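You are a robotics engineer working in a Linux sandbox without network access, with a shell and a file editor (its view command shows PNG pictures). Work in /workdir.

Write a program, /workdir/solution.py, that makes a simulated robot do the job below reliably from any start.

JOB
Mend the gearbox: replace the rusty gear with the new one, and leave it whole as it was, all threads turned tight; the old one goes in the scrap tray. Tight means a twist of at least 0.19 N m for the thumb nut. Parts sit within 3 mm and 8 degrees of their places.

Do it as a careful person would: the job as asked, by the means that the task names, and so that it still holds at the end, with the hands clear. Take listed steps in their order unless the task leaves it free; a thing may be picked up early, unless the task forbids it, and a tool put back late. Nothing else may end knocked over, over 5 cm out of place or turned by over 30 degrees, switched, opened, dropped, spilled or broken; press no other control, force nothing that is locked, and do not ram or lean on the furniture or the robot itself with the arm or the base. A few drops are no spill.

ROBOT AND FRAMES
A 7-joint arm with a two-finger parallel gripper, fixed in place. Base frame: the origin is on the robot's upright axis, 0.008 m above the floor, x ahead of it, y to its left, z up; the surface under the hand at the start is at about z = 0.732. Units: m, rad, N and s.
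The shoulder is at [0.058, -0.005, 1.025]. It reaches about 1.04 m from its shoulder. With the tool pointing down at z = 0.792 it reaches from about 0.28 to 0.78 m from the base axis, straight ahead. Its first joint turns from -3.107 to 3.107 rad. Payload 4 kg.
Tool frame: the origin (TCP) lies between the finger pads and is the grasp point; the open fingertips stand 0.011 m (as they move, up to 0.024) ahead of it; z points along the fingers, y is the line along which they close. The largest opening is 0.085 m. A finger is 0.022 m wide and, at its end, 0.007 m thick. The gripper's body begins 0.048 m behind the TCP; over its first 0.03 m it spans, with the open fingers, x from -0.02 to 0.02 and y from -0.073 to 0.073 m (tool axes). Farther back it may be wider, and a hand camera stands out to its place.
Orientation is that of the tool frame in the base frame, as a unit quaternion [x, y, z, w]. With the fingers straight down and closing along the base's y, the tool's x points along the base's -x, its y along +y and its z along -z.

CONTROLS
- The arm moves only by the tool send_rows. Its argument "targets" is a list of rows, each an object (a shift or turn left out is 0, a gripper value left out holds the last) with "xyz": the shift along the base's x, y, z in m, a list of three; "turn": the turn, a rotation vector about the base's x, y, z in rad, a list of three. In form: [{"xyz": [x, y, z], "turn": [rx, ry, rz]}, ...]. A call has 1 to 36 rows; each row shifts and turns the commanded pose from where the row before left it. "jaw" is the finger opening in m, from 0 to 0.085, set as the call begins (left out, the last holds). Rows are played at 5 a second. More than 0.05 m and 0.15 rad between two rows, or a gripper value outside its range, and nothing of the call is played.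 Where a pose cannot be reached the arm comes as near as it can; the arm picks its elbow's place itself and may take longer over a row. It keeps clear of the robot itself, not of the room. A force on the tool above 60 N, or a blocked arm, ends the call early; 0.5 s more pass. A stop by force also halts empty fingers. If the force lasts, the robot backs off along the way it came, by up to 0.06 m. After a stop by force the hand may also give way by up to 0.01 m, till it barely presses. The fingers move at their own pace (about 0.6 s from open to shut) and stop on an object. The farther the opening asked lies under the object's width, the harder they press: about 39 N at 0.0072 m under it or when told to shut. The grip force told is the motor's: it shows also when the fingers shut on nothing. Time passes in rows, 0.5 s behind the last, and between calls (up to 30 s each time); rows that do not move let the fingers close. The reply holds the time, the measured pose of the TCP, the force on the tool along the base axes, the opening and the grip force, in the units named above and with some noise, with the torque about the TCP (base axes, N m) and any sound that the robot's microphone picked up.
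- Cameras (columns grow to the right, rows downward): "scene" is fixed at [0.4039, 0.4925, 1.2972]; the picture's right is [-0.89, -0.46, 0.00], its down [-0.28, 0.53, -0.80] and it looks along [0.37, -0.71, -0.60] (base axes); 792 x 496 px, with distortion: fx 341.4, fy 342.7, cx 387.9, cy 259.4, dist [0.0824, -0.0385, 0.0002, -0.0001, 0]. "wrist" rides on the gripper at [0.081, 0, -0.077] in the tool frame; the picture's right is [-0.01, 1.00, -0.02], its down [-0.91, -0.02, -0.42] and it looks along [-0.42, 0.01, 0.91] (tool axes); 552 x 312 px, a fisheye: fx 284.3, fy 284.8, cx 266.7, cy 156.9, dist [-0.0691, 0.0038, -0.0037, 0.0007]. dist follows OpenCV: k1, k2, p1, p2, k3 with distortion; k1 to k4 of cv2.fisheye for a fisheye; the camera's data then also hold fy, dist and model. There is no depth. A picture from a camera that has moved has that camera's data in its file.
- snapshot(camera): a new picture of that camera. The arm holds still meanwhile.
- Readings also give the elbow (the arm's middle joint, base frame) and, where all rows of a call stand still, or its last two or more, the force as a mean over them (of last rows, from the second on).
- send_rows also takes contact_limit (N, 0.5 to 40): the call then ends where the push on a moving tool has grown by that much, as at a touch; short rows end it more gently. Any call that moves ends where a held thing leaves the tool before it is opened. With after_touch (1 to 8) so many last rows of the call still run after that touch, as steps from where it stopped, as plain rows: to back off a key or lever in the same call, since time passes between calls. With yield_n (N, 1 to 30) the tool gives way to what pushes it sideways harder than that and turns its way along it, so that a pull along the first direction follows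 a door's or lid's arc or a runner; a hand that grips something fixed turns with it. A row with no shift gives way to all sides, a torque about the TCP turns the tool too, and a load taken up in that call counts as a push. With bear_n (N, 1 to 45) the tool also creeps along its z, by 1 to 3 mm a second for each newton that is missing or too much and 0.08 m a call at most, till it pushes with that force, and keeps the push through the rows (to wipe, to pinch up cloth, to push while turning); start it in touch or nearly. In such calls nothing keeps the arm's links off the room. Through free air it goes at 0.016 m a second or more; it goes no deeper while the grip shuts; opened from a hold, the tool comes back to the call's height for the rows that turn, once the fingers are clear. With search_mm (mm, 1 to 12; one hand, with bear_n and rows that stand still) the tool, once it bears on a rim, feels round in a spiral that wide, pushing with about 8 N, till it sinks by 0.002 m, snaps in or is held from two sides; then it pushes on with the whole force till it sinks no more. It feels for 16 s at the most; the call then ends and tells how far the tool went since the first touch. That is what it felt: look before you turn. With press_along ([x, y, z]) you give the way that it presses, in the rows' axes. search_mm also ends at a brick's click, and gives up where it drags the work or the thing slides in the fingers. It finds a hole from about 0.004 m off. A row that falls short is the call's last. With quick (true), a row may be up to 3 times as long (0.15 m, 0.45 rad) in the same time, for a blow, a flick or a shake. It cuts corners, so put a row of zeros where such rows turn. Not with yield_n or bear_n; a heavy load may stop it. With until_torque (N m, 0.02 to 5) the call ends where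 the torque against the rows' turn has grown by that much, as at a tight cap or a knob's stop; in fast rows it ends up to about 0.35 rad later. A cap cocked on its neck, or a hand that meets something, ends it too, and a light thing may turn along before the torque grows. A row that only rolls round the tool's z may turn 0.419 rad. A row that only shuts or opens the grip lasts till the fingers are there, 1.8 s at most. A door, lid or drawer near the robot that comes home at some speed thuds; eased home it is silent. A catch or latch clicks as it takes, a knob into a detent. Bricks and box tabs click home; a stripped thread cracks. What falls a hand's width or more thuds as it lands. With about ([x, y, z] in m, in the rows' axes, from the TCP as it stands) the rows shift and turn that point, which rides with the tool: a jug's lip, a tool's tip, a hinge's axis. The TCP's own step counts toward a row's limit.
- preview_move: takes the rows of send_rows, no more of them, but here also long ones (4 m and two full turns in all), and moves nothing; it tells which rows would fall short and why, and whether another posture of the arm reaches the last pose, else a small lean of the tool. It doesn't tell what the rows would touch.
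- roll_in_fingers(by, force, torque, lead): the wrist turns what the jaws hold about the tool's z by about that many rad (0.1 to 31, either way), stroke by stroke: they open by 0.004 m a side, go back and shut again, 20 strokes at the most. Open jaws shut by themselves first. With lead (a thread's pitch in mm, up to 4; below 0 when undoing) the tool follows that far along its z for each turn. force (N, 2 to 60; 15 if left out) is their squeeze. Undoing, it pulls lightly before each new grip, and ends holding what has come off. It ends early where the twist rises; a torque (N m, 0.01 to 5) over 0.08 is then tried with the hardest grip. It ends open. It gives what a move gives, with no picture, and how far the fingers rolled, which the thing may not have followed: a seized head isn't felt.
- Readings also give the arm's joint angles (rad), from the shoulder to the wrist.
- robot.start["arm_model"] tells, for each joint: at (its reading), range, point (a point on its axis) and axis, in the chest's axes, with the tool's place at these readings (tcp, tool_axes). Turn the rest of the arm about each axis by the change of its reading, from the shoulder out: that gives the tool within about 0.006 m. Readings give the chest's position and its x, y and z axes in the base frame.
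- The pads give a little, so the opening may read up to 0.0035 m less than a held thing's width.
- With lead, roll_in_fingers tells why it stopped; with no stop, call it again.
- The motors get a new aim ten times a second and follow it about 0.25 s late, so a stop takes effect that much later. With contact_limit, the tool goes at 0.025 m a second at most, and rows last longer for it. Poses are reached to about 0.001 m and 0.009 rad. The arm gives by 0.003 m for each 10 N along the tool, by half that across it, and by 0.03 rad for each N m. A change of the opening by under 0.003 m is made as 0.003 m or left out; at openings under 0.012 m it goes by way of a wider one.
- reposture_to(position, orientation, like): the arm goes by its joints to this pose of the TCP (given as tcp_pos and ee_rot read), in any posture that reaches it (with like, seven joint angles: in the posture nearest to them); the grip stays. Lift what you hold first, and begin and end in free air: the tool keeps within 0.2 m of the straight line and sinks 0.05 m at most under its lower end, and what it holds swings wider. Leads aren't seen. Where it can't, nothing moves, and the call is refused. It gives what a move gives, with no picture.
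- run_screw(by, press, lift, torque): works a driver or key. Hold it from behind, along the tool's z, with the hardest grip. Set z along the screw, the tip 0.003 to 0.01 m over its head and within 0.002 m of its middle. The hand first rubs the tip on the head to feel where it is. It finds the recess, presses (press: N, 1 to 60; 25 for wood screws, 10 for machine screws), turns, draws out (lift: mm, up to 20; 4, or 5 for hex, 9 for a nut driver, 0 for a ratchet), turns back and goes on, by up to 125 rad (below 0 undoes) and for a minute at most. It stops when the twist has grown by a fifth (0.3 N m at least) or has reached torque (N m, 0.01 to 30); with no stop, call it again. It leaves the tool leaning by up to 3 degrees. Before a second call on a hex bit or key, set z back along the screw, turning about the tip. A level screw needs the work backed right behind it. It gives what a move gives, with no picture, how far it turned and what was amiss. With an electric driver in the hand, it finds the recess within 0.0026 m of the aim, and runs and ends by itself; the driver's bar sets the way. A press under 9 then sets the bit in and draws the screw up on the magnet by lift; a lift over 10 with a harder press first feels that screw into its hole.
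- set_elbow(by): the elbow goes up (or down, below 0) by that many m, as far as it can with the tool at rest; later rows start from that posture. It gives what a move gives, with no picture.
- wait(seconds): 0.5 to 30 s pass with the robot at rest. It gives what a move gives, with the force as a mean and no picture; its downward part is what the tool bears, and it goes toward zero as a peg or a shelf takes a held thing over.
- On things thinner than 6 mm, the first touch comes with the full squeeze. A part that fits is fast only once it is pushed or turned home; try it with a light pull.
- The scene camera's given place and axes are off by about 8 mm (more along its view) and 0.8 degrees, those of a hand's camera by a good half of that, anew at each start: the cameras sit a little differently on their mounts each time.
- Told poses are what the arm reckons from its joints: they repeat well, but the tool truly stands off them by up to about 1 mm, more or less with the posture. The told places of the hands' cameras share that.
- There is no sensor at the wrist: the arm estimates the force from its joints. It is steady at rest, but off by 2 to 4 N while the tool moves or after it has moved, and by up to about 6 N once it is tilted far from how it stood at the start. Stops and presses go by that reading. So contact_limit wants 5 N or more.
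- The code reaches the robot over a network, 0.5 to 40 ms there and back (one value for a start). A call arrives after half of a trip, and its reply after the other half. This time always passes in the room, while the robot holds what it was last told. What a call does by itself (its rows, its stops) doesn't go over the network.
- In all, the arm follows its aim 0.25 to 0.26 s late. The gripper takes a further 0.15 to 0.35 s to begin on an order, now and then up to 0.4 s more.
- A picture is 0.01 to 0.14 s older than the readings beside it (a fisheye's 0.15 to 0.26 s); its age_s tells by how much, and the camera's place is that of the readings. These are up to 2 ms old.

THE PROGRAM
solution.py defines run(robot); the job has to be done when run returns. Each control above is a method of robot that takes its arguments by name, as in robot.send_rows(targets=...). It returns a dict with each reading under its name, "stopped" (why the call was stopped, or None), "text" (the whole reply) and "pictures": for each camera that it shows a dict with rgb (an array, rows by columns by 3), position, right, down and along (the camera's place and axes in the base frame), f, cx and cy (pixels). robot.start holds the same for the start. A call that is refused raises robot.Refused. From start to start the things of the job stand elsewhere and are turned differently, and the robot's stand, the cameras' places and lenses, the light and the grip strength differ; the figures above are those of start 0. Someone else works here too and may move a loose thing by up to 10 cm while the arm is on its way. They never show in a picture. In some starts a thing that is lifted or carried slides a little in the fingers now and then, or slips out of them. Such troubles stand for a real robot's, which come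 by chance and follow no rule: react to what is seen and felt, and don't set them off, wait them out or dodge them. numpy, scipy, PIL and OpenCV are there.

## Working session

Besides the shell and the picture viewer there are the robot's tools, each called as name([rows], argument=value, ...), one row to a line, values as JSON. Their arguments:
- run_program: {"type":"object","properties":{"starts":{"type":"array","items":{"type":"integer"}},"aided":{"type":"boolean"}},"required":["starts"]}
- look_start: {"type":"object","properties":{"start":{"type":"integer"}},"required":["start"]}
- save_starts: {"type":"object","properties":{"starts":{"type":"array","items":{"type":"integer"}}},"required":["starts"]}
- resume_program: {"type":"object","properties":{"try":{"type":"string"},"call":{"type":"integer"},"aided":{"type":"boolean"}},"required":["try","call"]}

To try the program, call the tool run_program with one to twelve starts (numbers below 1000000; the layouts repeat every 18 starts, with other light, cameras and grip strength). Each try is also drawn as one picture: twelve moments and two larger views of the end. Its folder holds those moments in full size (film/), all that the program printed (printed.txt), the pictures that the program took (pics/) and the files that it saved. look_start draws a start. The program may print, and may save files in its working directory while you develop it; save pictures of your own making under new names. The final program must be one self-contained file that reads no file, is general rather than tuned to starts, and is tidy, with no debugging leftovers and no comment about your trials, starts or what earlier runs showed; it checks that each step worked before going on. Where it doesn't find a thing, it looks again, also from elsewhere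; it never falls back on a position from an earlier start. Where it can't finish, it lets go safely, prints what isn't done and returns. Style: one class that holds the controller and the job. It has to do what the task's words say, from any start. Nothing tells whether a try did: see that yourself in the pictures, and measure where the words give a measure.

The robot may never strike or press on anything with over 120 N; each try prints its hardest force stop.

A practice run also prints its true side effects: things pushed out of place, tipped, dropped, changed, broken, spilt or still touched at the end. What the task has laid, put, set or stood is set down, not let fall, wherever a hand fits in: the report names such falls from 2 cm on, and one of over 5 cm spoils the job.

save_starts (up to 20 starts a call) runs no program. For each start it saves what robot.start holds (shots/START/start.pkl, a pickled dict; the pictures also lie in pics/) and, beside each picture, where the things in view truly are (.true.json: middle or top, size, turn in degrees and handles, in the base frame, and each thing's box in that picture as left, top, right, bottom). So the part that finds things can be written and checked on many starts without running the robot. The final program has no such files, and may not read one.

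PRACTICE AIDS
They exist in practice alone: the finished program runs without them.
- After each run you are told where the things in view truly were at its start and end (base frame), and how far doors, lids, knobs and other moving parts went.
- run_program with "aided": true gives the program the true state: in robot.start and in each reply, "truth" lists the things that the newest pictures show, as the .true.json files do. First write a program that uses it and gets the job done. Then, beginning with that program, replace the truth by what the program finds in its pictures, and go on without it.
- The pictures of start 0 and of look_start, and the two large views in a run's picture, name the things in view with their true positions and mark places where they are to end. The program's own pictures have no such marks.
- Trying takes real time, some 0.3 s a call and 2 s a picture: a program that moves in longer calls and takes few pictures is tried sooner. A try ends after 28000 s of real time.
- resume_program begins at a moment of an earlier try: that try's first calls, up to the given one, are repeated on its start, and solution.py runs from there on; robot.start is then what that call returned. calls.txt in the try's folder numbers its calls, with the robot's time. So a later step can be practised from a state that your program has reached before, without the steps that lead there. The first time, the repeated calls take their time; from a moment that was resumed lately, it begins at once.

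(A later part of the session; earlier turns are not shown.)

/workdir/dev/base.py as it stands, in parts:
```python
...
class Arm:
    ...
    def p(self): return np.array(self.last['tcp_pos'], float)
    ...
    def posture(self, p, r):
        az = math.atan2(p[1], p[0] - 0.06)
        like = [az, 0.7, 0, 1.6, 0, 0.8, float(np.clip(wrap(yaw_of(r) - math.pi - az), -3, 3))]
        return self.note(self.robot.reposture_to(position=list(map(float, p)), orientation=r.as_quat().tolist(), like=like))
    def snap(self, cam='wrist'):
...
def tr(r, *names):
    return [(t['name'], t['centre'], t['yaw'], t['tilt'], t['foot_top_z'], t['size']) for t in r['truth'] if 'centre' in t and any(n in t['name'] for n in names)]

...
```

run_program(starts=[0,1,2,3,5,6,7,8,9,10,11,12], aided=true)

```text
start 0: the program ran to its end; ended at 69 s after 60 calls; force stops 0; side effects: none; picture: runs/011_start0/film.png
truly, at the start (base frame, m): gear case middle [0.559, 0.04, 0.763], turned -94.0 degrees; gear middle [0.644, 0.304, 0.75], turned 126.0 degrees; drive pinion middle [0.563, 0.097, 0.772], turned -94.0 degrees; drive slider middle [0.554, -0.025, 0.76], turned -94.0 degrees; slider wiper middle [0.554, -0.027, 0.767], turned -94.0 degrees; gear case cover middle [0.559, 0.045, 0.784], turned -94.0 degrees; thumb nut middle [0.512, 0.084, 0.786], turned -94.0 degrees; thumb nut middle [0.605, -0.003, 0.786], turned -94.0 degrees; scrap tray top [0.555, -0.165, 0.736], turned -88.0 degrees; green work t-shirt middle [0.672, -0.378, 0.792], its own corners (two of the hem, then the upper outer ends) [[0.709, -0.295, 0.739], [0.69, -0.335, 0.739], [0.63, -0.302, 0.755], [0.647, -0.297, 0.739]], the middle of its top edge [0.664, -0.396, 0.834], 10%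 lying open; scrap tray middle [0.555, -0.165, 0.745], turned -88.0 degrees; small laundry basket middle [0.668, -0.385, 0.777], turned -92.0 degrees
truly, at the end (base frame, m): gear case middle [0.559, 0.04, 0.763], turned -94.0 degrees; gear middle [0.644, 0.304, 0.75], turned 126.0 degrees; drive pinion middle [0.563, 0.097, 0.772], turned -94.0 degrees; drive slider middle [0.554, -0.025, 0.76], turned -94.0 degrees; gear case cover middle [0.559, 0.045, 0.784], turned -94.0 degrees; thumb nut middle [0.512, 0.084, 0.786], turned -94.0 degrees; thumb nut middle [0.605, -0.003, 0.786], turned -94.0 degrees; scrap tray top [0.555, -0.165, 0.736], turned -88.0 degrees; scrap tray middle [0.555, -0.165, 0.745], turned -88.0 degrees; gearbox leaflet middle [0.817, 0.033, 0.865], turned -101.0 degrees; gear board middle [0.56, 0.378, 0.741], turned -88.0 degrees; green work t-shirt middle [0.672, -0.378, 0.792], its own corners (two of the hem, then the upper outer ends) [[0.709, -0.295, 0.739], [0.69, -0.335, 0.739], [0.63, -0.302, 0.755], [0.647, -0.297, 0.739]], the middle of its top edge [0.664, -0.396, 0.834], 10% lying open; small laundry basket middle [0.668, -0.385, 0.777], turned -92.0 degrees
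7.5 [-0.321, 0.424, -0.026, 1.272, 0.01, 1.396, -0.005] None
touch 0.086 [-0.7, -0.5, 0.9] [-0.5, -0.3, 0.4] [ 0.061  0.71  -0.033  1.621  0.037  0.813 -0.035]
{'scrap tray': ([0.555, -0.165], -88.0), 'gearbox leaflet': ([0.817, 0.033], -101.0), 'gear board': ([0.56, 0.378], -88.0)}
[([0.4, -0.3, -0.5], [4.0, 0.0, 7.0]), ([0.4, 0.2, 0.4], [3.0, 2.0, 2.0]), ([-0.6, -0.2, 0.1], [-5.0, -3.0, -7.0]), ([0.5, 0.2, -0.7], [3.0, 2.0, 2.0])]

start 1: the program ran to its end; ended at 71 s after 60 calls; force stops 0; side effects: none; picture: runs/011_start1/film.png
truly, at the start (base frame, m): gear case middle [0.66, 0.058, 0.773], turned -150.0 degrees; gear middle [0.657, 0.329, 0.76], turned -141.0 degrees; drive pinion middle [0.71, 0.086, 0.782], turned -150.0 degrees; drive slider middle [0.604, 0.026, 0.769], turned -150.0 degrees; slider wiper middle [0.602, 0.025, 0.776], turned -150.0 degrees; gear case cover middle [0.664, 0.06, 0.794], turned -150.0 degrees; thumb nut middle [0.67, 0.121, 0.796], turned -150.0 degrees; thumb nut middle [0.65, -0.005, 0.796], turned -150.0 degrees; scrap tray top [0.705, -0.147, 0.746], turned -110.0 degrees
truly, at the end (base frame, m): gear case middle [0.66, 0.058, 0.773], turned -150.0 degrees; gear middle [0.657, 0.329, 0.76], turned -141.0 degrees; drive pinion middle [0.71, 0.086, 0.782], turned -150.0 degrees; drive slider middle [0.604, 0.026, 0.769], turned -150.0 degrees; slider wiper middle [0.602, 0.025, 0.776], turned -150.0 degrees; gear case cover middle [0.664, 0.06, 0.794], turned -150.0 degrees; thumb nut middle [0.67, 0.121, 0.796], turned -150.0 degrees; thumb nut middle [0.65, -0.005, 0.796], turned -150.0 degrees; scrap tray top [0.705, -0.147, 0.746], turned -110.0 degrees; scrap tray middle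 [0.705, -0.147, 0.755], turned -110.0 degrees; gearbox leaflet middle [0.933, 0.154, 0.875], turned -85.0 degrees; gear board middle [0.667, 0.367, 0.751], turned -90.0 degrees; green work t-shirt middle [0.748, -0.38, 0.802], its own corners (two of the hem, then the upper outer ends) [[0.788, -0.298, 0.749], [0.768, -0.337, 0.749], [0.708, -0.302, 0.765], [0.725, -0.297, 0.748]], the middle of its top edge [0.739, -0.398, 0.843], 10% lying open; small laundry basket middle [0.744, -0.386, 0.787], turned -94.0 degrees
7.8 [-0.284, 0.424, 0.03, 1.271, -0.012, 1.4, 0.014] None
touch 0.0854 [0.7, -0.9, 1.1] [1.2, -0.9, 0.2] [ 0.066  0.895 -0.061  1.18   0.058  1.068 -0.04 ]
{'scrap tray': ([0.705, -0.147], -110.0), 'gear board': ([0.667, 0.367], -90.0), 'gearbox leaflet': ([0.933, 0.154], -85.0)}
[([-0.1, -0.0, -0.1], [-3.0, 1.0, 5.0]), ([0.1, 0.1, -0.1], [4.0, -2.0, -5.0]), ([-0.0, 0.1, 0.9], [-3.0, 1.0, 4.0]), ([0.2, -0.1, -0.3], [-3.0, 1.0, 4.0])]

start 2: the program ran to its end; ended at 72 s after 60 calls; force stops 0; side effects: none; picture: runs/011_start2/film.png
truly, at the start (base frame, m): gear case middle [0.694, 0.112, 0.762], turned -61.0 degrees; gear middle [0.738, 0.36, 0.75], turned 97.0 degrees; drive pinion middle [0.667, 0.162, 0.771], turned -61.0 degrees; drive slider middle [0.726, 0.055, 0.759], turned -61.0 degrees; gear case cover middle [0.692, 0.116, 0.783], turned -61.0 degrees; thumb nut middle [0.631, 0.123, 0.785], turned -61.0 degrees; thumb nut middle [0.757, 0.101, 0.785], turned -61.0 degrees; scrap tray top [0.847, -0.072, 0.736], turned -121.0 degrees
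truly, at the end (base frame, m): gear case middle [0.694, 0.112, 0.762], turned -61.0 degrees; gear middle [0.738, 0.36, 0.75], turned 97.0 degrees; drive pinion middle [0.667, 0.162, 0.771], turned -61.0 degrees; drive slider middle [0.726, 0.055, 0.759], turned -61.0 degrees; gear case cover middle [0.692, 0.116, 0.783], turned -61.0 degrees; thumb nut middle [0.631, 0.123, 0.785], turned -61.0 degrees; thumb nut middle [0.757, 0.101, 0.785], turned -61.0 degrees; scrap tray top [0.847, -0.072, 0.736], turned -121.0 degrees; scrap tray middle [0.847, -0.072, 0.744], turned -121.0 degrees; gearbox leaflet middle [0.974, 0.269, 0.865], turned -75.0 degrees; gear board middle [0.703, 0.44, 0.74], turned -89.0 degrees
8.0 [-0.284, 0.424, 0.026, 1.271, -0.009, 1.4, 0.014] None
touch 0.0855 [0.9, -1.3, 2.6] [1.3, -1.3, 1.9] [ 0.122  1.004 -0.126  0.984  0.117  1.152 -0.065]
{'gear board': ([0.703, 0.44], -89.0), 'gearbox leaflet': ([0.974, 0.269], -75.0), 'scrap tray': ([0.847, -0.072], -121.0)}
[([1.4, 0.6, -0.2], [3.0, 2.0, 4.0]), ([0.1, 0.3, 0.5], [-1.0, -6.0, -6.0]), ([-0.4, -0.5, -0.3], [-4.0, 7.0, 4.0]), ([-0.2, 0.5, 0.8], [3.0, 2.0, -6.0])]

start 3: the program ran to its end; ended at 71 s after 60 calls; force stops 0; side effects: none; picture: runs/011_start3/film.png
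truly, at the start (base frame, m): gear case middle [0.706, 0.119, 0.768], turned -54.0 degrees; gear middle [0.665, 0.309, 0.756], turned 149.0 degrees; drive pinion middle [0.673, 0.165, 0.777], turned -54.0 degrees; drive slider middle [0.744, 0.066, 0.765], turned -54.0 degrees; gear case cover middle [0.703, 0.123, 0.789], turned -54.0 degrees; thumb nut middle [0.642, 0.123, 0.791], turned -54.0 degrees; thumb nut middle [0.77, 0.116, 0.791], turned -54.0 degrees; scrap tray top [0.757, -0.103, 0.742], turned -71.0 degrees
truly, at the end (base frame, m): gear case middle [0.706, 0.119, 0.768], turned -54.0 degrees; gear middle [0.665, 0.309, 0.756], turned 149.0 degrees; drive pinion middle [0.673, 0.165, 0.777], turned -54.0 degrees; drive slider middle [0.744, 0.066, 0.765], turned -54.0 degrees; gear case cover middle [0.703, 0.123, 0.789], turned -54.0 degrees; thumb nut middle [0.642, 0.123, 0.791], turned -54.0 degrees; thumb nut middle [0.77, 0.116, 0.791], turned -54.0 degrees; scrap tray top [0.757, -0.103, 0.742], turned -71.0 degrees; gearbox leaflet middle [0.93, 0.162, 0.87], turned -88.0 degrees; scrap tray middle [0.757, -0.103, 0.75], turned -71.0 degrees; gear board middle [0.655, 0.419, 0.746], turned -80.0 degrees
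7.8 [-0.281, 0.421, 0.037, 1.274, -0.017, 1.396, 0.014] None
touch 0.0853 [-0.5, 1.2, 1.9] [-0.1, 1.3, 1.3] [ 0.173  1.035 -0.024  0.883  0.026  1.223 -0.017]
{'scrap tray': ([0.757, -0.103], -71.0), 'gearbox leaflet': ([0.93, 0.162], -88.0), 'gear board': ([0.655, 0.419], -80.0)}
[([0.1, -0.7, 0.1], [4.0, 1.0, -1.0]), ([-0.2, 0.1, 0.5], [4.0, -2.0, 2.0]), ([0.0, 0.1, 0.1], [-3.0, 5.0, 2.0]), ([-0.1, 0.0, -0.5], [-3.0, -7.0, 2.0])]

start 5: the program ran to its end; ended at 75 s after 60 calls; force stops 0; side effects: none; picture: runs/011_start5/film.png
truly, at the start (base frame, m): gear case middle [0.629, 0.26, 0.772], turned -50.0 degrees; gear middle [0.685, 0.55, 0.76], turned -46.0 degrees; drive pinion middle [0.593, 0.304, 0.781], turned -50.0 degrees; drive slider middle [0.671, 0.211, 0.769], turned -50.0 degrees; gear case cover middle [0.626, 0.264, 0.793], turned -50.0 degrees; thumb nut middle [0.565, 0.259, 0.795], turned -50.0 degrees; thumb nut middle [0.693, 0.262, 0.795], turned -50.0 degrees; scrap tray top [0.724, -0.007, 0.746], turned -91.0 degrees
truly, at the end (base frame, m): gear case middle [0.629, 0.26, 0.772], turned -50.0 degrees; gear middle [0.685, 0.55, 0.76], turned -46.0 degrees; drive pinion middle [0.593, 0.304, 0.781], turned -50.0 degrees; drive slider middle [0.671, 0.211, 0.769], turned -50.0 degrees; gear case cover middle [0.626, 0.264, 0.793], turned -50.0 degrees; thumb nut middle [0.565, 0.259, 0.795], turned -50.0 degrees; thumb nut middle [0.693, 0.262, 0.795], turned -50.0 degrees; scrap tray top [0.724, -0.007, 0.746], turned -91.0 degrees; scrap tray middle [0.724, -0.007, 0.754], turned -91.0 degrees; gear board middle [0.672, 0.541, 0.75], turned -75.0 degrees; gearbox leaflet middle [0.944, 0.332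, 0.875], turned -91.0 degrees
6.8 [-0.283, 0.424, 0.033, 1.272, -0.014, 1.398, 0.012] None
touch 0.0854 [0.5, 1.1, 0.4] [0.9, 1.3, -0.2] [ 0.297  0.97  -0.311  1.061  0.288  1.147 -0.175]
{'scrap tray': ([0.724, -0.007], -91.0), 'gear board': ([0.672, 0.541], -75.0), 'gearbox leaflet': ([0.944, 0.332], -91.0)}
[([-0.3, -0.7, 0.3], [-1.0, 4.0, 5.0]), ([0.4, 0.4, 0.3], [-1.0, 4.0, 2.0]), ([0.0, -0.5, -0.5], [-1.0, -8.0, -6.0]), ([0.4, -0.6, 0.0], [-1.0, 4.0, 2.0])]

start 6: the program ran to its end; ended at 73 s after 60 calls; force stops 0; side effects: none; picture: runs/011_start6/film.png
truly, at the start (base frame, m): gear case middle [0.666, 0.039, 0.777], turned -85.0 degrees; gear middle [0.727, 0.242, 0.764], turned 175.0 degrees; drive pinion middle [0.66, 0.096, 0.786], turned -85.0 degrees; gear case cover middle [0.665, 0.044, 0.798], turned -85.0 degrees; thumb nut middle [0.612, 0.074, 0.8], turned -85.0 degrees; thumb nut middle [0.719, 0.004, 0.8], turned -85.0 degrees; scrap tray top [0.722, -0.194, 0.75], turned -89.0 degrees
truly, at the end (base frame, m): gear case middle [0.666, 0.039, 0.777], turned -85.0 degrees; gear middle [0.727, 0.242, 0.764], turned 175.0 degrees; drive pinion middle [0.66, 0.096, 0.786], turned -85.0 degrees; drive slider middle [0.672, -0.025, 0.773], turned -85.0 degrees; gear case cover middle [0.665, 0.044, 0.798], turned -85.0 degrees; thumb nut middle [0.612, 0.074, 0.8], turned -85.0 degrees; thumb nut middle [0.719, 0.004, 0.8], turned -85.0 degrees; scrap tray top [0.722, -0.194, 0.75], turned -89.0 degrees; scrap tray middle [0.722, -0.194, 0.759], turned -89.0 degrees; gear board middle [0.739, 0.322, 0.755], turned -92.0 degrees; gearbox leaflet middle [1.002, 0.066, 0.879], turned -88.0 degrees
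7.9 [-0.278, 0.426, 0.038, 1.269, -0.016, 1.401, 0.016] None
touch 0.0856 [1.1, 0.0, -0.7] [1.4, -0.1, -1.1] [ 0.038  0.901 -0.054  1.154  0.051  1.089 -0.031]
{'scrap tray': ([0.722, -0.194], -89.0), 'gear board': ([0.739, 0.322], -92.0), 'gearbox leaflet': ([1.002, 0.066], -88.0)}
[([0.4, -0.3, 0.5], [-3.0, 1.0, -4.0]), ([-0.2, 0.4, -0.4], [-3.0, 1.0, 4.0]), ([-0.1, 0.2, -0.2], [10.0, 3.0, 4.0]), ([0.6, -0.1, 0.7], [-3.0, 1.0, -5.0])]

start 7: the program ran to its end; ended at 70 s after 60 calls; force stops 0; side effects: none; picture: runs/011_start7/film.png
truly, at the start (base frame, m): gear case middle [0.61, -0.047, 0.777], turned -88.0 degrees; gear middle [0.79, 0.196, 0.755], turned 145.0 degrees; drive pinion middle [0.609, 0.009, 0.786], turned -88.0 degrees; drive slider middle [0.612, -0.112, 0.773], turned -88.0 degrees; gear case cover middle [0.61, -0.042, 0.798], turned -88.0 degrees; thumb nut middle [0.559, -0.009, 0.8], turned -88.0 degrees; thumb nut middle [0.662, -0.086, 0.8], turned -88.0 degrees; scrap tray top [0.686, -0.253, 0.75], turned -125.0 degrees; scrap tray middle [0.686, -0.253, 0.759], turned -125.0 degrees
truly, at the end (base frame, m): gear case middle [0.61, -0.047, 0.777], turned -88.0 degrees; gear middle [0.79, 0.196, 0.755], turned 145.0 degrees; drive pinion middle [0.609, 0.009, 0.786], turned -88.0 degrees; drive slider middle [0.612, -0.112, 0.773], turned -88.0 degrees; gear case cover middle [0.61, -0.042, 0.798], turned -88.0 degrees; thumb nut middle [0.559, -0.009, 0.8], turned -88.0 degrees; thumb nut middle [0.662, -0.086, 0.8], turned -88.0 degrees; scrap tray top [0.686, -0.253, 0.75], turned -125.0 degrees; scrap tray middle [0.686, -0.253, 0.759], turned -125.0 degrees; gearbox leaflet middle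 [0.926, 0.015, 0.879], turned -97.0 degrees; gear board middle [0.656, 0.298, 0.755], turned -128.0 degrees
8.0 [-0.288, 0.422, 0.024, 1.274, -0.01, 1.398, 0.01] None
touch 0.0858 [-1.3, -1.4, 1.6] [-1.1, -1.4, 0.9] [-0.108  0.782 -0.038  1.408  0.035  0.951 -0.028]
{'scrap tray': ([0.686, -0.253], -125.0), 'gear board': ([0.656, 0.298], -128.0), 'gearbox leaflet': ([0.926, 0.015], -97.0)}
[([-0.3, 0.3, -1.6], [-4.0, -2.0, 5.0]), ([-0.5, -0.3, 0.6], [5.0, 3.0, -2.0]), ([0.5, 0.0, 0.7], [-5.0, 2.0, -1.0]), ([0.5, 0.0, -0.2], [2.0, 1.0, -1.0])]

start 8: the program ran to its end; ended at 71 s after 60 calls; force stops 0; side effects: none; picture: runs/011_start8/film.png
truly, at the start (base frame, m): gear case middle [0.66, 0.015, 0.771], turned -137.0 degrees; gear middle [0.794, 0.255, 0.759], turned 37.0 degrees; drive pinion middle [0.702, 0.054, 0.78], turned -137.0 degrees; drive slider middle [0.613, -0.029, 0.768], turned -137.0 degrees; gear case cover middle [0.664, 0.019, 0.792], turned -137.0 degrees; thumb nut middle [0.655, 0.079, 0.794], turned -137.0 degrees; thumb nut middle [0.665, -0.049, 0.794], turned -137.0 degrees; scrap tray top [0.746, -0.215, 0.745], turned -111.0 degrees
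truly, at the end (base frame, m): gear case middle [0.66, 0.015, 0.771], turned -137.0 degrees; gear middle [0.794, 0.255, 0.759], turned 37.0 degrees; drive pinion middle [0.702, 0.054, 0.78], turned -137.0 degrees; drive slider middle [0.613, -0.029, 0.768], turned -137.0 degrees; gear case cover middle [0.664, 0.019, 0.792], turned -137.0 degrees; thumb nut middle [0.655, 0.079, 0.794], turned -137.0 degrees; thumb nut middle [0.665, -0.049, 0.794], turned -137.0 degrees; scrap tray top [0.746, -0.215, 0.745], turned -111.0 degrees; scrap tray middle [0.746, -0.215, 0.753], turned -111.0 degrees; gearbox leaflet middle [0.962, 0.035, 0.874], turned -99.0 degrees; gear board middle [0.71, 0.322, 0.749], turned -83.0 degrees
7.7 [-0.276, 0.424, 0.045, 1.271, -0.021, 1.4, 0.019] None
touch 0.0855 [-1.2, -0.5, 0.1] [-0.8, -0.4, -0.2] [-0.017  0.897 -0.091  1.185  0.087  1.068 -0.059]
{'scrap tray': ([0.746, -0.215], -111.0), 'gear board': ([0.71, 0.322], -83.0), 'gearbox leaflet': ([0.962, 0.035], -99.0)}
[([0.6, 0.0, -1.0], [3.0, 6.0, -3.0]), ([-0.9, -0.1, 0.9], [-2.0, -5.0, -3.0]), ([-0.2, 0.5, -0.6], [3.0, 4.0, 4.0]), ([0.8, -0.3, -0.3], [3.0, 4.0, 3.0])]

start 9: the program ran to its end; ended at 70 s after 60 calls; force stops 0; side effects: none; picture: runs/011_start9/film.png
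truly, at the start (base frame, m): gear case middle [0.603, 0.049, 0.766], turned -36.0 degrees; gear middle [0.696, 0.294, 0.754], turned -52.0 degrees; drive pinion middle [0.557, 0.083, 0.775], turned -36.0 degrees; drive slider middle [0.655, 0.011, 0.763], turned -36.0 degrees; gear case cover middle [0.599, 0.052, 0.787], turned -36.0 degrees; thumb nut middle [0.541, 0.033, 0.789], turned -36.0 degrees; thumb nut middle [0.665, 0.066, 0.789], turned -36.0 degrees; scrap tray top [0.645, -0.203, 0.74], turned -82.0 degrees; scrap tray middle [0.645, -0.203, 0.748], turned -82.0 degrees
truly, at the end (base frame, m): gear case middle [0.603, 0.049, 0.766], turned -36.0 degrees; gear middle [0.696, 0.294, 0.754], turned -52.0 degrees; drive pinion middle [0.557, 0.083, 0.775], turned -36.0 degrees; drive slider middle [0.655, 0.011, 0.763], turned -36.0 degrees; gear case cover middle [0.599, 0.052, 0.787], turned -36.0 degrees; thumb nut middle [0.541, 0.033, 0.789], turned -36.0 degrees; thumb nut middle [0.665, 0.066, 0.789], turned -36.0 degrees; scrap tray top [0.645, -0.203, 0.74], turned -82.0 degrees; scrap tray middle [0.645, -0.203, 0.748], turned -82.0 degrees; gear board middle [0.659, 0.333, 0.744], turned -88.0 degrees; gearbox leaflet middle [0.927, -0.008, 0.868], turned -80.0 degrees
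7.5 [-0.305, 0.424, -0.005, 1.271, 0.002, 1.396, 0.002] None
touch 0.0851 [-0.4, -0.3, 1.7] [-0.3, -0.3, 1.5] [ 0.051  0.787 -0.068  1.442  0.066  0.916 -0.051]
{'scrap tray': ([0.645, -0.203], -82.0), 'gear board': ([0.659, 0.333], -88.0), 'gearbox leaflet': ([0.927, -0.008], -80.0)}
[([-0.4, -0.3, 0.1], [-3.0, -2.0, 1.0]), ([0.4, 0.7, 0.2], [1.0, 5.0, -1.0]), ([-0.5, -0.3, -0.4], [3.0, -5.0, -1.0]), ([1.1, -0.0, 0.5], [-3.0, -2.0, -1.0])]

start 10: the program ran to its end; ended at 69 s after 60 calls; force stops 0; side effects: none; picture: runs/011_start10/film.png
truly, at the start (base frame, m): gear case middle [0.554, 0.098, 0.77], turned -91.0 degrees; gear middle [0.593, 0.32, 0.757], turned 92.0 degrees; drive pinion middle [0.555, 0.155, 0.779], turned -91.0 degrees; drive slider middle [0.553, 0.033, 0.766], turned -91.0 degrees; gear case cover middle [0.554, 0.103, 0.791], turned -91.0 degrees; thumb nut middle [0.505, 0.139, 0.793], turned -91.0 degrees; thumb nut middle [0.603, 0.057, 0.793], turned -91.0 degrees; scrap tray top [0.684, -0.105, 0.743], turned -39.0 degrees; gear board middle [0.589, 0.411, 0.748], turned -84.0 degrees
truly, at the end (base frame, m): gear case middle [0.554, 0.098, 0.77], turned -91.0 degrees; gear middle [0.593, 0.32, 0.757], turned 92.0 degrees; drive pinion middle [0.555, 0.155, 0.779], turned -91.0 degrees; drive slider middle [0.553, 0.033, 0.766], turned -91.0 degrees; gear case cover middle [0.554, 0.103, 0.791], turned -91.0 degrees; thumb nut middle [0.505, 0.139, 0.793], turned -91.0 degrees; thumb nut middle [0.603, 0.057, 0.793], turned -91.0 degrees; scrap tray top [0.684, -0.105, 0.743], turned -39.0 degrees; scrap tray middle [0.684, -0.105, 0.752], turned -39.0 degrees; gearbox leaflet middle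 [0.873, 0.19, 0.872], turned -83.0 degrees; gear board middle [0.589, 0.411, 0.748], turned -84.0 degrees
6.8 [-0.293, 0.424, 0.019, 1.271, -0.01, 1.4, 0.014] None
touch 0.0858 [0.6, -1.7, 1.2] [0.6, -1.7, 0.9] [ 0.14   0.705 -0.087  1.609  0.079  0.829 -0.065]
{'scrap tray': ([0.684, -0.105], -39.0), 'gearbox leaflet': ([0.873, 0.19], -83.0), 'gear board': ([0.589, 0.411], -84.0)}
[([0.7, 0.3, -0.5], [-1.0, 2.0, -2.0]), ([-0.3, -0.4, -0.2], [-0.0, -0.0, -2.0]), ([-0.2, 0.8, -0.4], [-1.0, 2.0, -5.0]), ([0.4, -0.0, 0.7], [2.0, 1.0, 7.0])]

start 11: the program ran to its end; ended at 69 s after 60 calls; force stops 0; side effects: none; picture: runs/011_start11/film.png
truly, at the start (base frame, m): gear case middle [0.679, 0.107, 0.769], turned -104.0 degrees; gear middle [0.739, 0.332, 0.757], turned 54.0 degrees; drive pinion middle [0.693, 0.162, 0.778], turned -104.0 degrees; drive slider middle [0.664, 0.044, 0.766], turned -104.0 degrees; gear case cover middle [0.68, 0.112, 0.79], turned -104.0 degrees; thumb nut middle [0.64, 0.158, 0.792], turned -104.0 degrees; thumb nut middle [0.718, 0.057, 0.792], turned -104.0 degrees; scrap tray top [0.68, -0.14, 0.743], turned -86.0 degrees
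truly, at the end (base frame, m): gear case middle [0.679, 0.107, 0.769], turned -104.0 degrees; gear middle [0.739, 0.332, 0.757], turned 54.0 degrees; drive pinion middle [0.693, 0.162, 0.778], turned -104.0 degrees; drive slider middle [0.664, 0.044, 0.766], turned -104.0 degrees; gear case cover middle [0.68, 0.112, 0.79], turned -104.0 degrees; thumb nut middle [0.64, 0.158, 0.792], turned -104.0 degrees; thumb nut middle [0.718, 0.057, 0.792], turned -104.0 degrees; scrap tray top [0.68, -0.14, 0.743], turned -86.0 degrees; gearbox leaflet middle [0.932, 0.109, 0.871], turned -97.0 degrees; scrap tray middle [0.68, -0.14, 0.751], turned -86.0 degrees; gear board middle [0.726, 0.426, 0.747], turned -96.0 degrees
7.8 [-0.3, 0.424, 0.005, 1.272, -0.003, 1.398, 0.009] None
touch 0.0835 [-1.7, 1.0, 1.3] [-1.3, 1.1, 0.6] [ 0.11   0.962 -0.134  1.061  0.12   1.122 -0.072]
{'scrap tray': ([0.68, -0.14], -86.0), 'gearbox leaflet': ([0.932, 0.109], -97.0), 'gear board': ([0.726, 0.426], -96.0)}
[([0.9, 0.5, -0.5], [-4.0, 2.0, -3.0]), ([-0.2, -0.1, -0.5], [-3.0, 1.0, 4.0]), ([0.5, -0.4, 1.0], [3.0, 2.0, -3.0]), ([-0.2, 0.7, -0.2], [1.0, 3.0, -2.0])]

start 12: the program ran to its end; ended at 73 s after 60 calls; force stops 0; side effects: none; picture: runs/011_start12/film.png
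truly, at the start (base frame, m): gear case middle [0.669, 0.258, 0.763], turned -144.0 degrees; gear middle [0.703, 0.494, 0.75], turned -126.0 degrees; drive pinion middle [0.715, 0.292, 0.772], turned -144.0 degrees; drive slider middle [0.616, 0.22, 0.759], turned -144.0 degrees; slider wiper middle [0.614, 0.219, 0.766], turned -144.0 degrees; gear case cover middle [0.673, 0.261, 0.784], turned -144.0 degrees; thumb nut middle [0.672, 0.322, 0.786], turned -144.0 degrees; thumb nut middle [0.666, 0.194, 0.786], turned -144.0 degrees; scrap tray top [0.762, -0.015, 0.736], turned -41.0 degrees
truly, at the end (base frame, m): gear case middle [0.669, 0.258, 0.763], turned -144.0 degrees; gear middle [0.703, 0.494, 0.75], turned -126.0 degrees; drive pinion middle [0.715, 0.292, 0.772], turned -144.0 degrees; drive slider middle [0.616, 0.22, 0.759], turned -144.0 degrees; gear case cover middle [0.673, 0.261, 0.784], turned -144.0 degrees; thumb nut middle [0.672, 0.322, 0.786], turned -144.0 degrees; thumb nut middle [0.666, 0.194, 0.786], turned -144.0 degrees; gearbox leaflet middle [0.954, 0.29, 0.865], turned -78.0 degrees; gear board middle [0.655, 0.515, 0.741], turned -101.0 degrees; scrap tray middle [0.762, -0.015, 0.745], turned -41.0 degrees
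7.9 [-0.291, 0.424, 0.014, 1.271, -0.003, 1.398, 0.003] None
touch 0.0856 [-0.5, -0.5, 2.0] [-0.4, -0.4, 1.5] [ 0.326  1.063 -0.199  0.862  0.185  1.23  -0.089]
{'scrap tray': ([0.762, -0.015], -41.0), 'gear board': ([0.655, 0.515], -101.0), 'gearbox leaflet': ([0.954, 0.29], -78.0)}
[([0.5, 0.7, -0.2], [1.0, -4.0, 3.0]), ([0.1, -0.7, 0.0], [-5.0, 3.0, -8.0]), ([-0.2, 0.4, 0.5], [8.0, -1.0, 2.0]), ([0.3, -0.2, 0.2], [-6.0, 0.0, 2.0])]
```

```bash
cd /workdir; ls -la --time-style=full-iso runs/011*/printed.txt | awk '{print $7,$9}'
```

```text
04:49:35.719744477 runs/011_start0/printed.txt
04:49:38.755667116 runs/011_start1/printed.txt
04:50:00.344583519 runs/011_start10/printed.txt
04:50:00.747192015 runs/011_start11/printed.txt
04:49:23.751651080 runs/011_start12/printed.txt
04:50:01.777680364 runs/011_start2/printed.txt
04:49:22.142654256 runs/011_start3/printed.txt
04:49:41.565038499 runs/011_start5/printed.txt
04:49:59.285466382 runs/011_start6/printed.txt
04:49:18.388723744 runs/011_start7/printed.txt
04:49:40.397757618 runs/011_start8/printed.txt
04:49:23.494907096 runs/011_start9/printed.txt
```

run_program(starts=[4,13,14,15,16,17], aided=true)

```text
start 4: the program ran to its end; ended at 69 s after 60 calls; force stops 0; side effects: none; picture: runs/012_start4/film.png
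truly, at the start (base frame, m): gear case middle [0.471, 0.311, 0.772], turned -70.0 degrees; gear middle [0.52, 0.527, 0.759], turned 170.0 degrees; drive pinion middle [0.452, 0.365, 0.781], turned -70.0 degrees; drive slider middle [0.493, 0.25, 0.768], turned -70.0 degrees; slider wiper middle [0.494, 0.248, 0.776], turned -70.0 degrees; gear case cover middle [0.469, 0.316, 0.793], turned -70.0 degrees; thumb nut middle [0.41, 0.332, 0.795], turned -70.0 degrees; thumb nut middle [0.532, 0.291, 0.795], turned -70.0 degrees; scrap tray top [0.636, 0.024, 0.745], turned -90.0 degrees; green work t-shirt middle [0.748, -0.187, 0.801], its own corners (two of the hem, then the upper outer ends) [[0.775, -0.1, 0.748], [0.761, -0.142, 0.748], [0.697, -0.117, 0.764], [0.713, -0.109, 0.747]], the middle of its top edge [0.742, -0.206, 0.843], 10% lying open; scrap tray middle [0.636, 0.024, 0.754], turned -90.0 degrees; small laundry basket middle [0.745, -0.194, 0.786], turned -85.0 degrees
truly, at the end (base frame, m): gear case middle [0.471, 0.311, 0.772], turned -70.0 degrees; gear middle [0.52, 0.527, 0.759], turned 170.0 degrees; drive pinion middle [0.452, 0.365, 0.781], turned -70.0 degrees; drive slider middle [0.493, 0.25, 0.768], turned -70.0 degrees; gear case cover middle [0.469, 0.316, 0.793], turned -70.0 degrees; thumb nut middle [0.41, 0.332, 0.795], turned -70.0 degrees; thumb nut middle [0.532, 0.291, 0.795], turned -70.0 degrees; scrap tray top [0.636, 0.024, 0.745], turned -90.0 degrees; gear board middle [0.523, 0.583, 0.75], turned -93.0 degrees; scrap tray middle [0.636, 0.024, 0.754], turned -90.0 degrees; gearbox leaflet middle [0.822, 0.396, 0.874], turned -90.0 degrees
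8.1 [-0.291, 0.422, 0.017, 1.276, -0.007, 1.395, 0.007] None
touch 0.0855 [-1.2, -0.6, 1.8] [-0.9, -0.5, 1.4] [ 0.504  0.74  -0.241  1.553  0.218  0.874 -0.18 ]
{'scrap tray': ([0.636, 0.024], -90.0), 'gear board': ([0.523, 0.583], -93.0), 'gearbox leaflet': ([0.822, 0.396], -90.0)}
[([-0.0, 0.3, -0.7], [1.0, 4.0, 6.0]), ([-0.0, -0.6, 0.3], [1.0, 1.0, -2.0]), ([-0.5, -0.1, 0.0], [1.0, 4.0, -3.0]), ([0.2, -0.2, 0.1], [-3.0, -0.0, 6.0])]

start 13: the program ran to its end; ended at 70 s after 60 calls; force stops 0; side effects: none; picture: runs/012_start13/film.png
truly, at the start (base frame, m): gear case middle [0.575, 0.135, 0.776], turned -132.0 degrees; gear middle [0.73, 0.437, 0.763], turned 157.0 degrees; drive pinion middle [0.613, 0.177, 0.785], turned -132.0 degrees; drive slider middle [0.532, 0.086, 0.772], turned -132.0 degrees; slider wiper middle [0.531, 0.085, 0.78], turned -132.0 degrees; gear case cover middle [0.579, 0.139, 0.797], turned -132.0 degrees; thumb nut middle [0.565, 0.198, 0.799], turned -132.0 degrees; thumb nut middle [0.586, 0.072, 0.799], turned -132.0 degrees; scrap tray top [0.707, -0.13, 0.749], turned -103.0 degrees; green work t-shirt middle [0.762, -0.359, 0.805], its own corners (two of the hem, then the upper outer ends) [[0.805, -0.279, 0.752], [0.783, -0.317, 0.752], [0.726, -0.28, 0.768], [0.743, -0.276, 0.751]], the middle of its top edge [0.752, -0.377, 0.847], 10% lying open; scrap tray middle [0.707, -0.13, 0.758], turned -103.0 degrees; small laundry basket middle [0.757, -0.365, 0.79], turned -97.0 degrees
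truly, at the end (base frame, m): gear case middle [0.575, 0.135, 0.776], turned -132.0 degrees; gear middle [0.73, 0.437, 0.763], turned 157.0 degrees; drive pinion middle [0.613, 0.177, 0.785], turned -132.0 degrees; drive slider middle [0.532, 0.086, 0.772], turned -132.0 degrees; gear case cover middle [0.579, 0.139, 0.797], turned -132.0 degrees; thumb nut middle [0.565, 0.198, 0.799], turned -132.0 degrees; thumb nut middle [0.586, 0.072, 0.799], turned -132.0 degrees; scrap tray top [0.707, -0.13, 0.749], turned -103.0 degrees; scrap tray middle [0.707, -0.13, 0.758], turned -103.0 degrees; gear board middle [0.726, 0.42, 0.754], turned -103.0 degrees; gearbox leaflet middle [0.958, 0.076, 0.878], turned -110.0 degrees
7.5 [-0.316, 0.426, -0.024, 1.269, 0.012, 1.4, -0.007] None
touch 0.0857 [-1.1, 0.0, 2.5] [-0.4, -0.1, 0.9] [ 0.15   0.756 -0.183  1.487  0.168  0.911 -0.14 ]
{'scrap tray': ([0.707, -0.13], -103.0), 'gear board': ([0.726, 0.42], -103.0), 'gearbox leaflet': ([0.958, 0.076], -110.0)}
[([0.7, 0.4, 0.4], [-0.0, -0.0, 1.0]), ([-0.0, -0.5, 0.3], [-0.0, -0.0, -1.0]), ([-0.4, 0.4, -0.7], [-0.0, -0.0, -1.0]), ([-0.2, -0.7, 0.4], [-0.0, -0.0, -1.0])]

start 14: the program ran to its end; ended at 68 s after 60 calls; force stops 0; side effects: none; picture: runs/012_start14/film.png
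truly, at the start (base frame, m): gear case middle [0.54, 0.076, 0.771], turned -155.0 degrees; gear middle [0.696, 0.326, 0.759], turned 111.0 degrees; drive pinion middle [0.592, 0.1, 0.78], turned -155.0 degrees; drive slider middle [0.481, 0.048, 0.768], turned -155.0 degrees; slider wiper middle [0.479, 0.048, 0.775], turned -155.0 degrees; gear case cover middle [0.545, 0.078, 0.792], turned -155.0 degrees; thumb nut middle [0.556, 0.138, 0.794], turned -155.0 degrees; thumb nut middle [0.525, 0.014, 0.794], turned -155.0 degrees; scrap tray top [0.689, -0.134, 0.745], turned -93.0 degrees
truly, at the end (base frame, m): gear case middle [0.54, 0.076, 0.771], turned -155.0 degrees; gear middle [0.696, 0.326, 0.759], turned 111.0 degrees; drive pinion middle [0.592, 0.1, 0.78], turned -155.0 degrees; drive slider middle [0.481, 0.048, 0.768], turned -155.0 degrees; slider wiper middle [0.479, 0.048, 0.775], turned -155.0 degrees; gear case cover middle [0.545, 0.078, 0.792], turned -155.0 degrees; thumb nut middle [0.556, 0.138, 0.794], turned -155.0 degrees; thumb nut middle [0.525, 0.014, 0.794], turned -155.0 degrees; scrap tray top [0.689, -0.134, 0.745], turned -93.0 degrees; scrap tray middle [0.689, -0.134, 0.753], turned -93.0 degrees; gearbox leaflet middle [0.879, 0.127, 0.874], turned -83.0 degrees; gear board middle [0.618, 0.388, 0.749], turned -91.0 degrees
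6.9 [-0.283, 0.424, 0.031, 1.271, -0.01, 1.398, 0.016] None
touch 0.0851 [-0.8, -3.1, 2.0] [-1.0, -3.0, 1.7] [ 0.101  0.674 -0.082  1.67   0.072  0.801 -0.059]
{'scrap tray': ([0.689, -0.134], -93.0), 'gearbox leaflet': ([0.879, 0.127], -83.0), 'gear board': ([0.618, 0.388], -91.0)}
[([0.7, -0.1, 0.5], [-2.0, -4.0, 1.0]), ([0.0, -0.1, -0.8], [6.0, 2.0, -2.0]), ([0.1, 0.3, 0.7], [-4.0, 2.0, -2.0]), ([0.2, 0.4, -0.4], [-3.0, 1.0, -2.0])]

start 15: the program ran to its end; ended at 71 s after 60 calls; force stops 0; side effects: none; picture: runs/012_start15/film.png
truly, at the start (base frame, m): gear case middle [0.626, 0.031, 0.766], turned -107.0 degrees; gear middle [0.812, 0.276, 0.754], turned 117.0 degrees; drive pinion middle [0.643, 0.085, 0.775], turned -107.0 degrees; drive slider middle [0.608, -0.032, 0.763], turned -107.0 degrees; slider wiper middle [0.607, -0.034, 0.77], turned -107.0 degrees; gear case cover middle [0.628, 0.035, 0.787], turned -107.0 degrees; thumb nut middle [0.59, 0.083, 0.789], turned -107.0 degrees; thumb nut middle [0.663, -0.022, 0.789], turned -107.0 degrees; scrap tray top [0.731, -0.246, 0.74], turned -95.0 degrees
truly, at the end (base frame, m): gear case middle [0.626, 0.031, 0.766], turned -107.0 degrees; gear middle [0.812, 0.276, 0.754], turned 117.0 degrees; drive pinion middle [0.643, 0.085, 0.775], turned -107.0 degrees; drive slider middle [0.608, -0.032, 0.763], turned -107.0 degrees; gear case cover middle [0.628, 0.035, 0.787], turned -107.0 degrees; thumb nut middle [0.59, 0.083, 0.789], turned -107.0 degrees; thumb nut middle [0.663, -0.022, 0.789], turned -107.0 degrees; scrap tray top [0.731, -0.246, 0.74], turned -95.0 degrees; scrap tray middle [0.731, -0.246, 0.748], turned -95.0 degrees; gear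 board middle [0.786, 0.289, 0.744], turned -112.0 degrees; gearbox leaflet middle [1.023, 0.087, 0.868], turned -90.0 degrees
7.7 [-0.316, 0.426, -0.023, 1.267, 0.012, 1.4, -0.009] None
touch 0.0851 [-1.4, 1.1, 3.7] [-1.2, 1.1, 3.5] [-0.009  0.831 -0.12   1.351  0.113  0.965 -0.082]
{'scrap tray': ([0.731, -0.246], -95.0), 'gear board': ([0.786, 0.289], -112.0), 'gearbox leaflet': ([1.023, 0.087], -90.0)}
[([0.8, 0.1, 0.2], [2.0, 1.0, -0.0]), ([0.2, -0.3, 0.3], [2.0, 1.0, 1.0]), ([-0.8, 0.5, -0.2], [2.0, 1.0, 1.0]), ([0.4, -0.9, 0.6], [2.0, 1.0, 1.0])]

start 16: the program ran to its end; ended at 74 s after 60 calls; force stops 0; side effects: none; picture: runs/012_start16/film.png
truly, at the start (base frame, m): gear case middle [0.685, 0.185, 0.767], turned -100.0 degrees; gear middle [0.706, 0.469, 0.75], turned -147.0 degrees; drive pinion middle [0.695, 0.24, 0.776], turned -100.0 degrees; drive slider middle [0.674, 0.12, 0.763], turned -100.0 degrees; gear case cover middle [0.686, 0.189, 0.788], turned -100.0 degrees; thumb nut middle [0.643, 0.232, 0.79], turned -100.0 degrees; thumb nut middle [0.728, 0.137, 0.79], turned -100.0 degrees; scrap tray top [0.668, -0.094, 0.74], turned -57.0 degrees; gear board middle [0.594, 0.452, 0.745], turned -68.0 degrees
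truly, at the end (base frame, m): gear case middle [0.685, 0.185, 0.767], turned -100.0 degrees; gear middle [0.706, 0.469, 0.75], turned -147.0 degrees; drive pinion middle [0.695, 0.24, 0.776], turned -100.0 degrees; drive slider middle [0.674, 0.12, 0.763], turned -100.0 degrees; gear case cover middle [0.686, 0.189, 0.788], turned -100.0 degrees; thumb nut middle [0.643, 0.232, 0.79], turned -100.0 degrees; thumb nut middle [0.728, 0.137, 0.79], turned -100.0 degrees; scrap tray top [0.668, -0.094, 0.74], turned -57.0 degrees; gearbox leaflet middle [0.912, 0.262, 0.869], turned -82.0 degrees; scrap tray middle [0.668, -0.094, 0.749], turned -57.0 degrees; gear board middle [0.594, 0.452, 0.745], turned -68.0 degrees
7.3 [-0.293, 0.424, 0.017, 1.272, -0.01, 1.398, 0.016] None
touch 0.0854 [-1.7, 1.1, 0.2] [-1.4, 1.3, -0.5] [ 0.216  1.03  -0.183  0.92   0.169  1.203 -0.082]
{'scrap tray': ([0.668, -0.094], -57.0), 'gear board': ([0.594, 0.452], -68.0), 'gearbox leaflet': ([0.912, 0.262], -82.0)}
[([0.6, -0.1, 0.6], [-3.0, -2.0, 6.0]), ([0.1, 0.6, 0.7], [4.0, 1.0, -1.0]), ([-0.7, -0.8, -0.2], [-2.0, -1.0, -1.0]), ([-0.3, 0.5, -0.3], [-3.0, -2.0, -1.0])]

start 17: the program ran to its end; ended at 74 s after 60 calls; force stops 0; side effects: none; picture: runs/012_start17/film.png
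truly, at the start (base frame, m): gear case middle [0.69, 0.044, 0.779], turned -48.0 degrees; gear middle [0.755, 0.297, 0.766], turned 152.0 degrees; drive pinion middle [0.651, 0.085, 0.788], turned -48.0 degrees; gear case cover middle [0.686, 0.047, 0.8], turned -48.0 degrees; thumb nut middle [0.626, 0.039, 0.802], turned -48.0 degrees; thumb nut middle [0.754, 0.048, 0.802], turned -48.0 degrees; scrap tray top [0.741, -0.189, 0.752], turned -115.0 degrees
truly, at the end (base frame, m): gear case middle [0.69, 0.044, 0.779], turned -48.0 degrees; gear middle [0.755, 0.297, 0.766], turned 152.0 degrees; drive pinion middle [0.651, 0.085, 0.788], turned -48.0 degrees; drive slider middle [0.734, -0.004, 0.775], turned -48.0 degrees; gear case cover middle [0.686, 0.047, 0.8], turned -48.0 degrees; thumb nut middle [0.626, 0.039, 0.802], turned -48.0 degrees; thumb nut middle [0.754, 0.048, 0.802], turned -48.0 degrees; scrap tray top [0.741, -0.189, 0.752], turned -115.0 degrees; scrap tray middle [0.741, -0.189, 0.761], turned -115.0 degrees; gearbox leaflet middle [0.996, 0.171, 0.881], turned -94.0 degrees; gear board middle [0.761, 0.379, 0.757], turned -91.0 degrees
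7.6 [-0.314, 0.426, -0.021, 1.271, 0.012, 1.398, -0.009] None
touch 0.0851 [0.1, 0.1, -0.6] [0.8, 0.2, -1.4] [ 0.035  0.958 -0.077  1.025  0.072  1.162 -0.04 ]
{'scrap tray': ([0.741, -0.189], -115.0), 'gear board': ([0.761, 0.379], -91.0), 'gearbox leaflet': ([0.996, 0.171], -94.0)}
[([0.5, -0.5, -0.9], [1.0, -2.0, 4.0]), ([-0.1, 0.3, 0.5], [-1.0, -3.0, 3.0]), ([0.1, 0.2, 0.3], [8.0, 2.0, -6.0]), ([-0.2, 0.3, -1.0], [-6.0, 3.0, 3.0])]
```

```bash
cd /workdir; cat > dev/data.py <<'EOF'
import pickle, glob, numpy as np
def load(run): return pickle.load(open(f'/workdir/runs/{run}/recs.pkl','rb'))
def coll(s): return load((glob.glob(f'/workdir/runs/011_start{s}')+glob.glob(f'/workdir/runs/012_start{s}'))[0].split('/')[-1])
def truth(recs):
    T={}
    for r in recs:
        for t in r['truth'] or []:
            if 'centre' in t: T[t['name']]=t
    return T
EOF
cat > dev/ov.py <<'EOF'
import sys; sys.path.insert(0,'/workdir/dev')
from data import *
import cv2
def proj(p,X):
    R=np.array([p['right'],p['down'],p['along']]); c=(X-p['position'])@R.T
    r=np.hypot(c[...,0],c[...,1]); th=np.arctan2(r,c[...,2]); k=p['dist']; t2=th*th
    d=th*(1+t2*(k[0]+t2*(k[1]+t2*(k[2]+t2*k[3]))))/np.maximum(r,1e-9)
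    return np.stack([p['cx']+p['f']*d*c[...,0],p['cy']+p['fy']*d*c[...,1]],-1),th
tiles=[]
for s in range(18):
    recs=coll(s); T=truth(recs); z=T['gear case']['foot_top_z'][0]
    xs=np.arange(1.05,0.1,-0.003); ys=np.arange(0.8,-0.5,-0.003)
    X=np.stack(list(np.meshgrid(xs,ys,indexing='ij'))+[np.full((len(xs),len(ys)),z)],-1)
    best=np.full(X.shape[:2],9.); out=np.zeros(X.shape,np.uint8)
    for r in recs:
        if r['tag']!='over': continue
        uv,th=proj(r['pic'],X); ok=(uv[...,0]>0)&(uv[...,0]<551)&(uv[...,1]>0)&(uv[...,1]<311)&(th<0.9)&~((uv[...,1]>205)&(abs(uv[...,0]-276)>85))
        im=cv2.remap(np.asarray(r['pic']['rgb']),uv[...,0].astype('f4'),uv[...,1].astype('f4'),cv2.INTER_LINEAR)
        d=np.linalg.norm(X-r['pic']['position'],axis=-1); m=ok&(d<best); out[m]=im[m]; best[m]=d[m]
    cv2.putText(out,str(s),(3,15),0,0.6,(0,255,255),2); tiles.append(out)
tiles+= [tiles[0]*0]*2
W=np.vstack([np.hstack(tiles[i:i+4]) for i in range(0,20,4)])
cv2.imwrite('/workdir/pics/a.png',W[...,::-1])
EOF
python3 dev/ov.py
```

```text
(no output)
```

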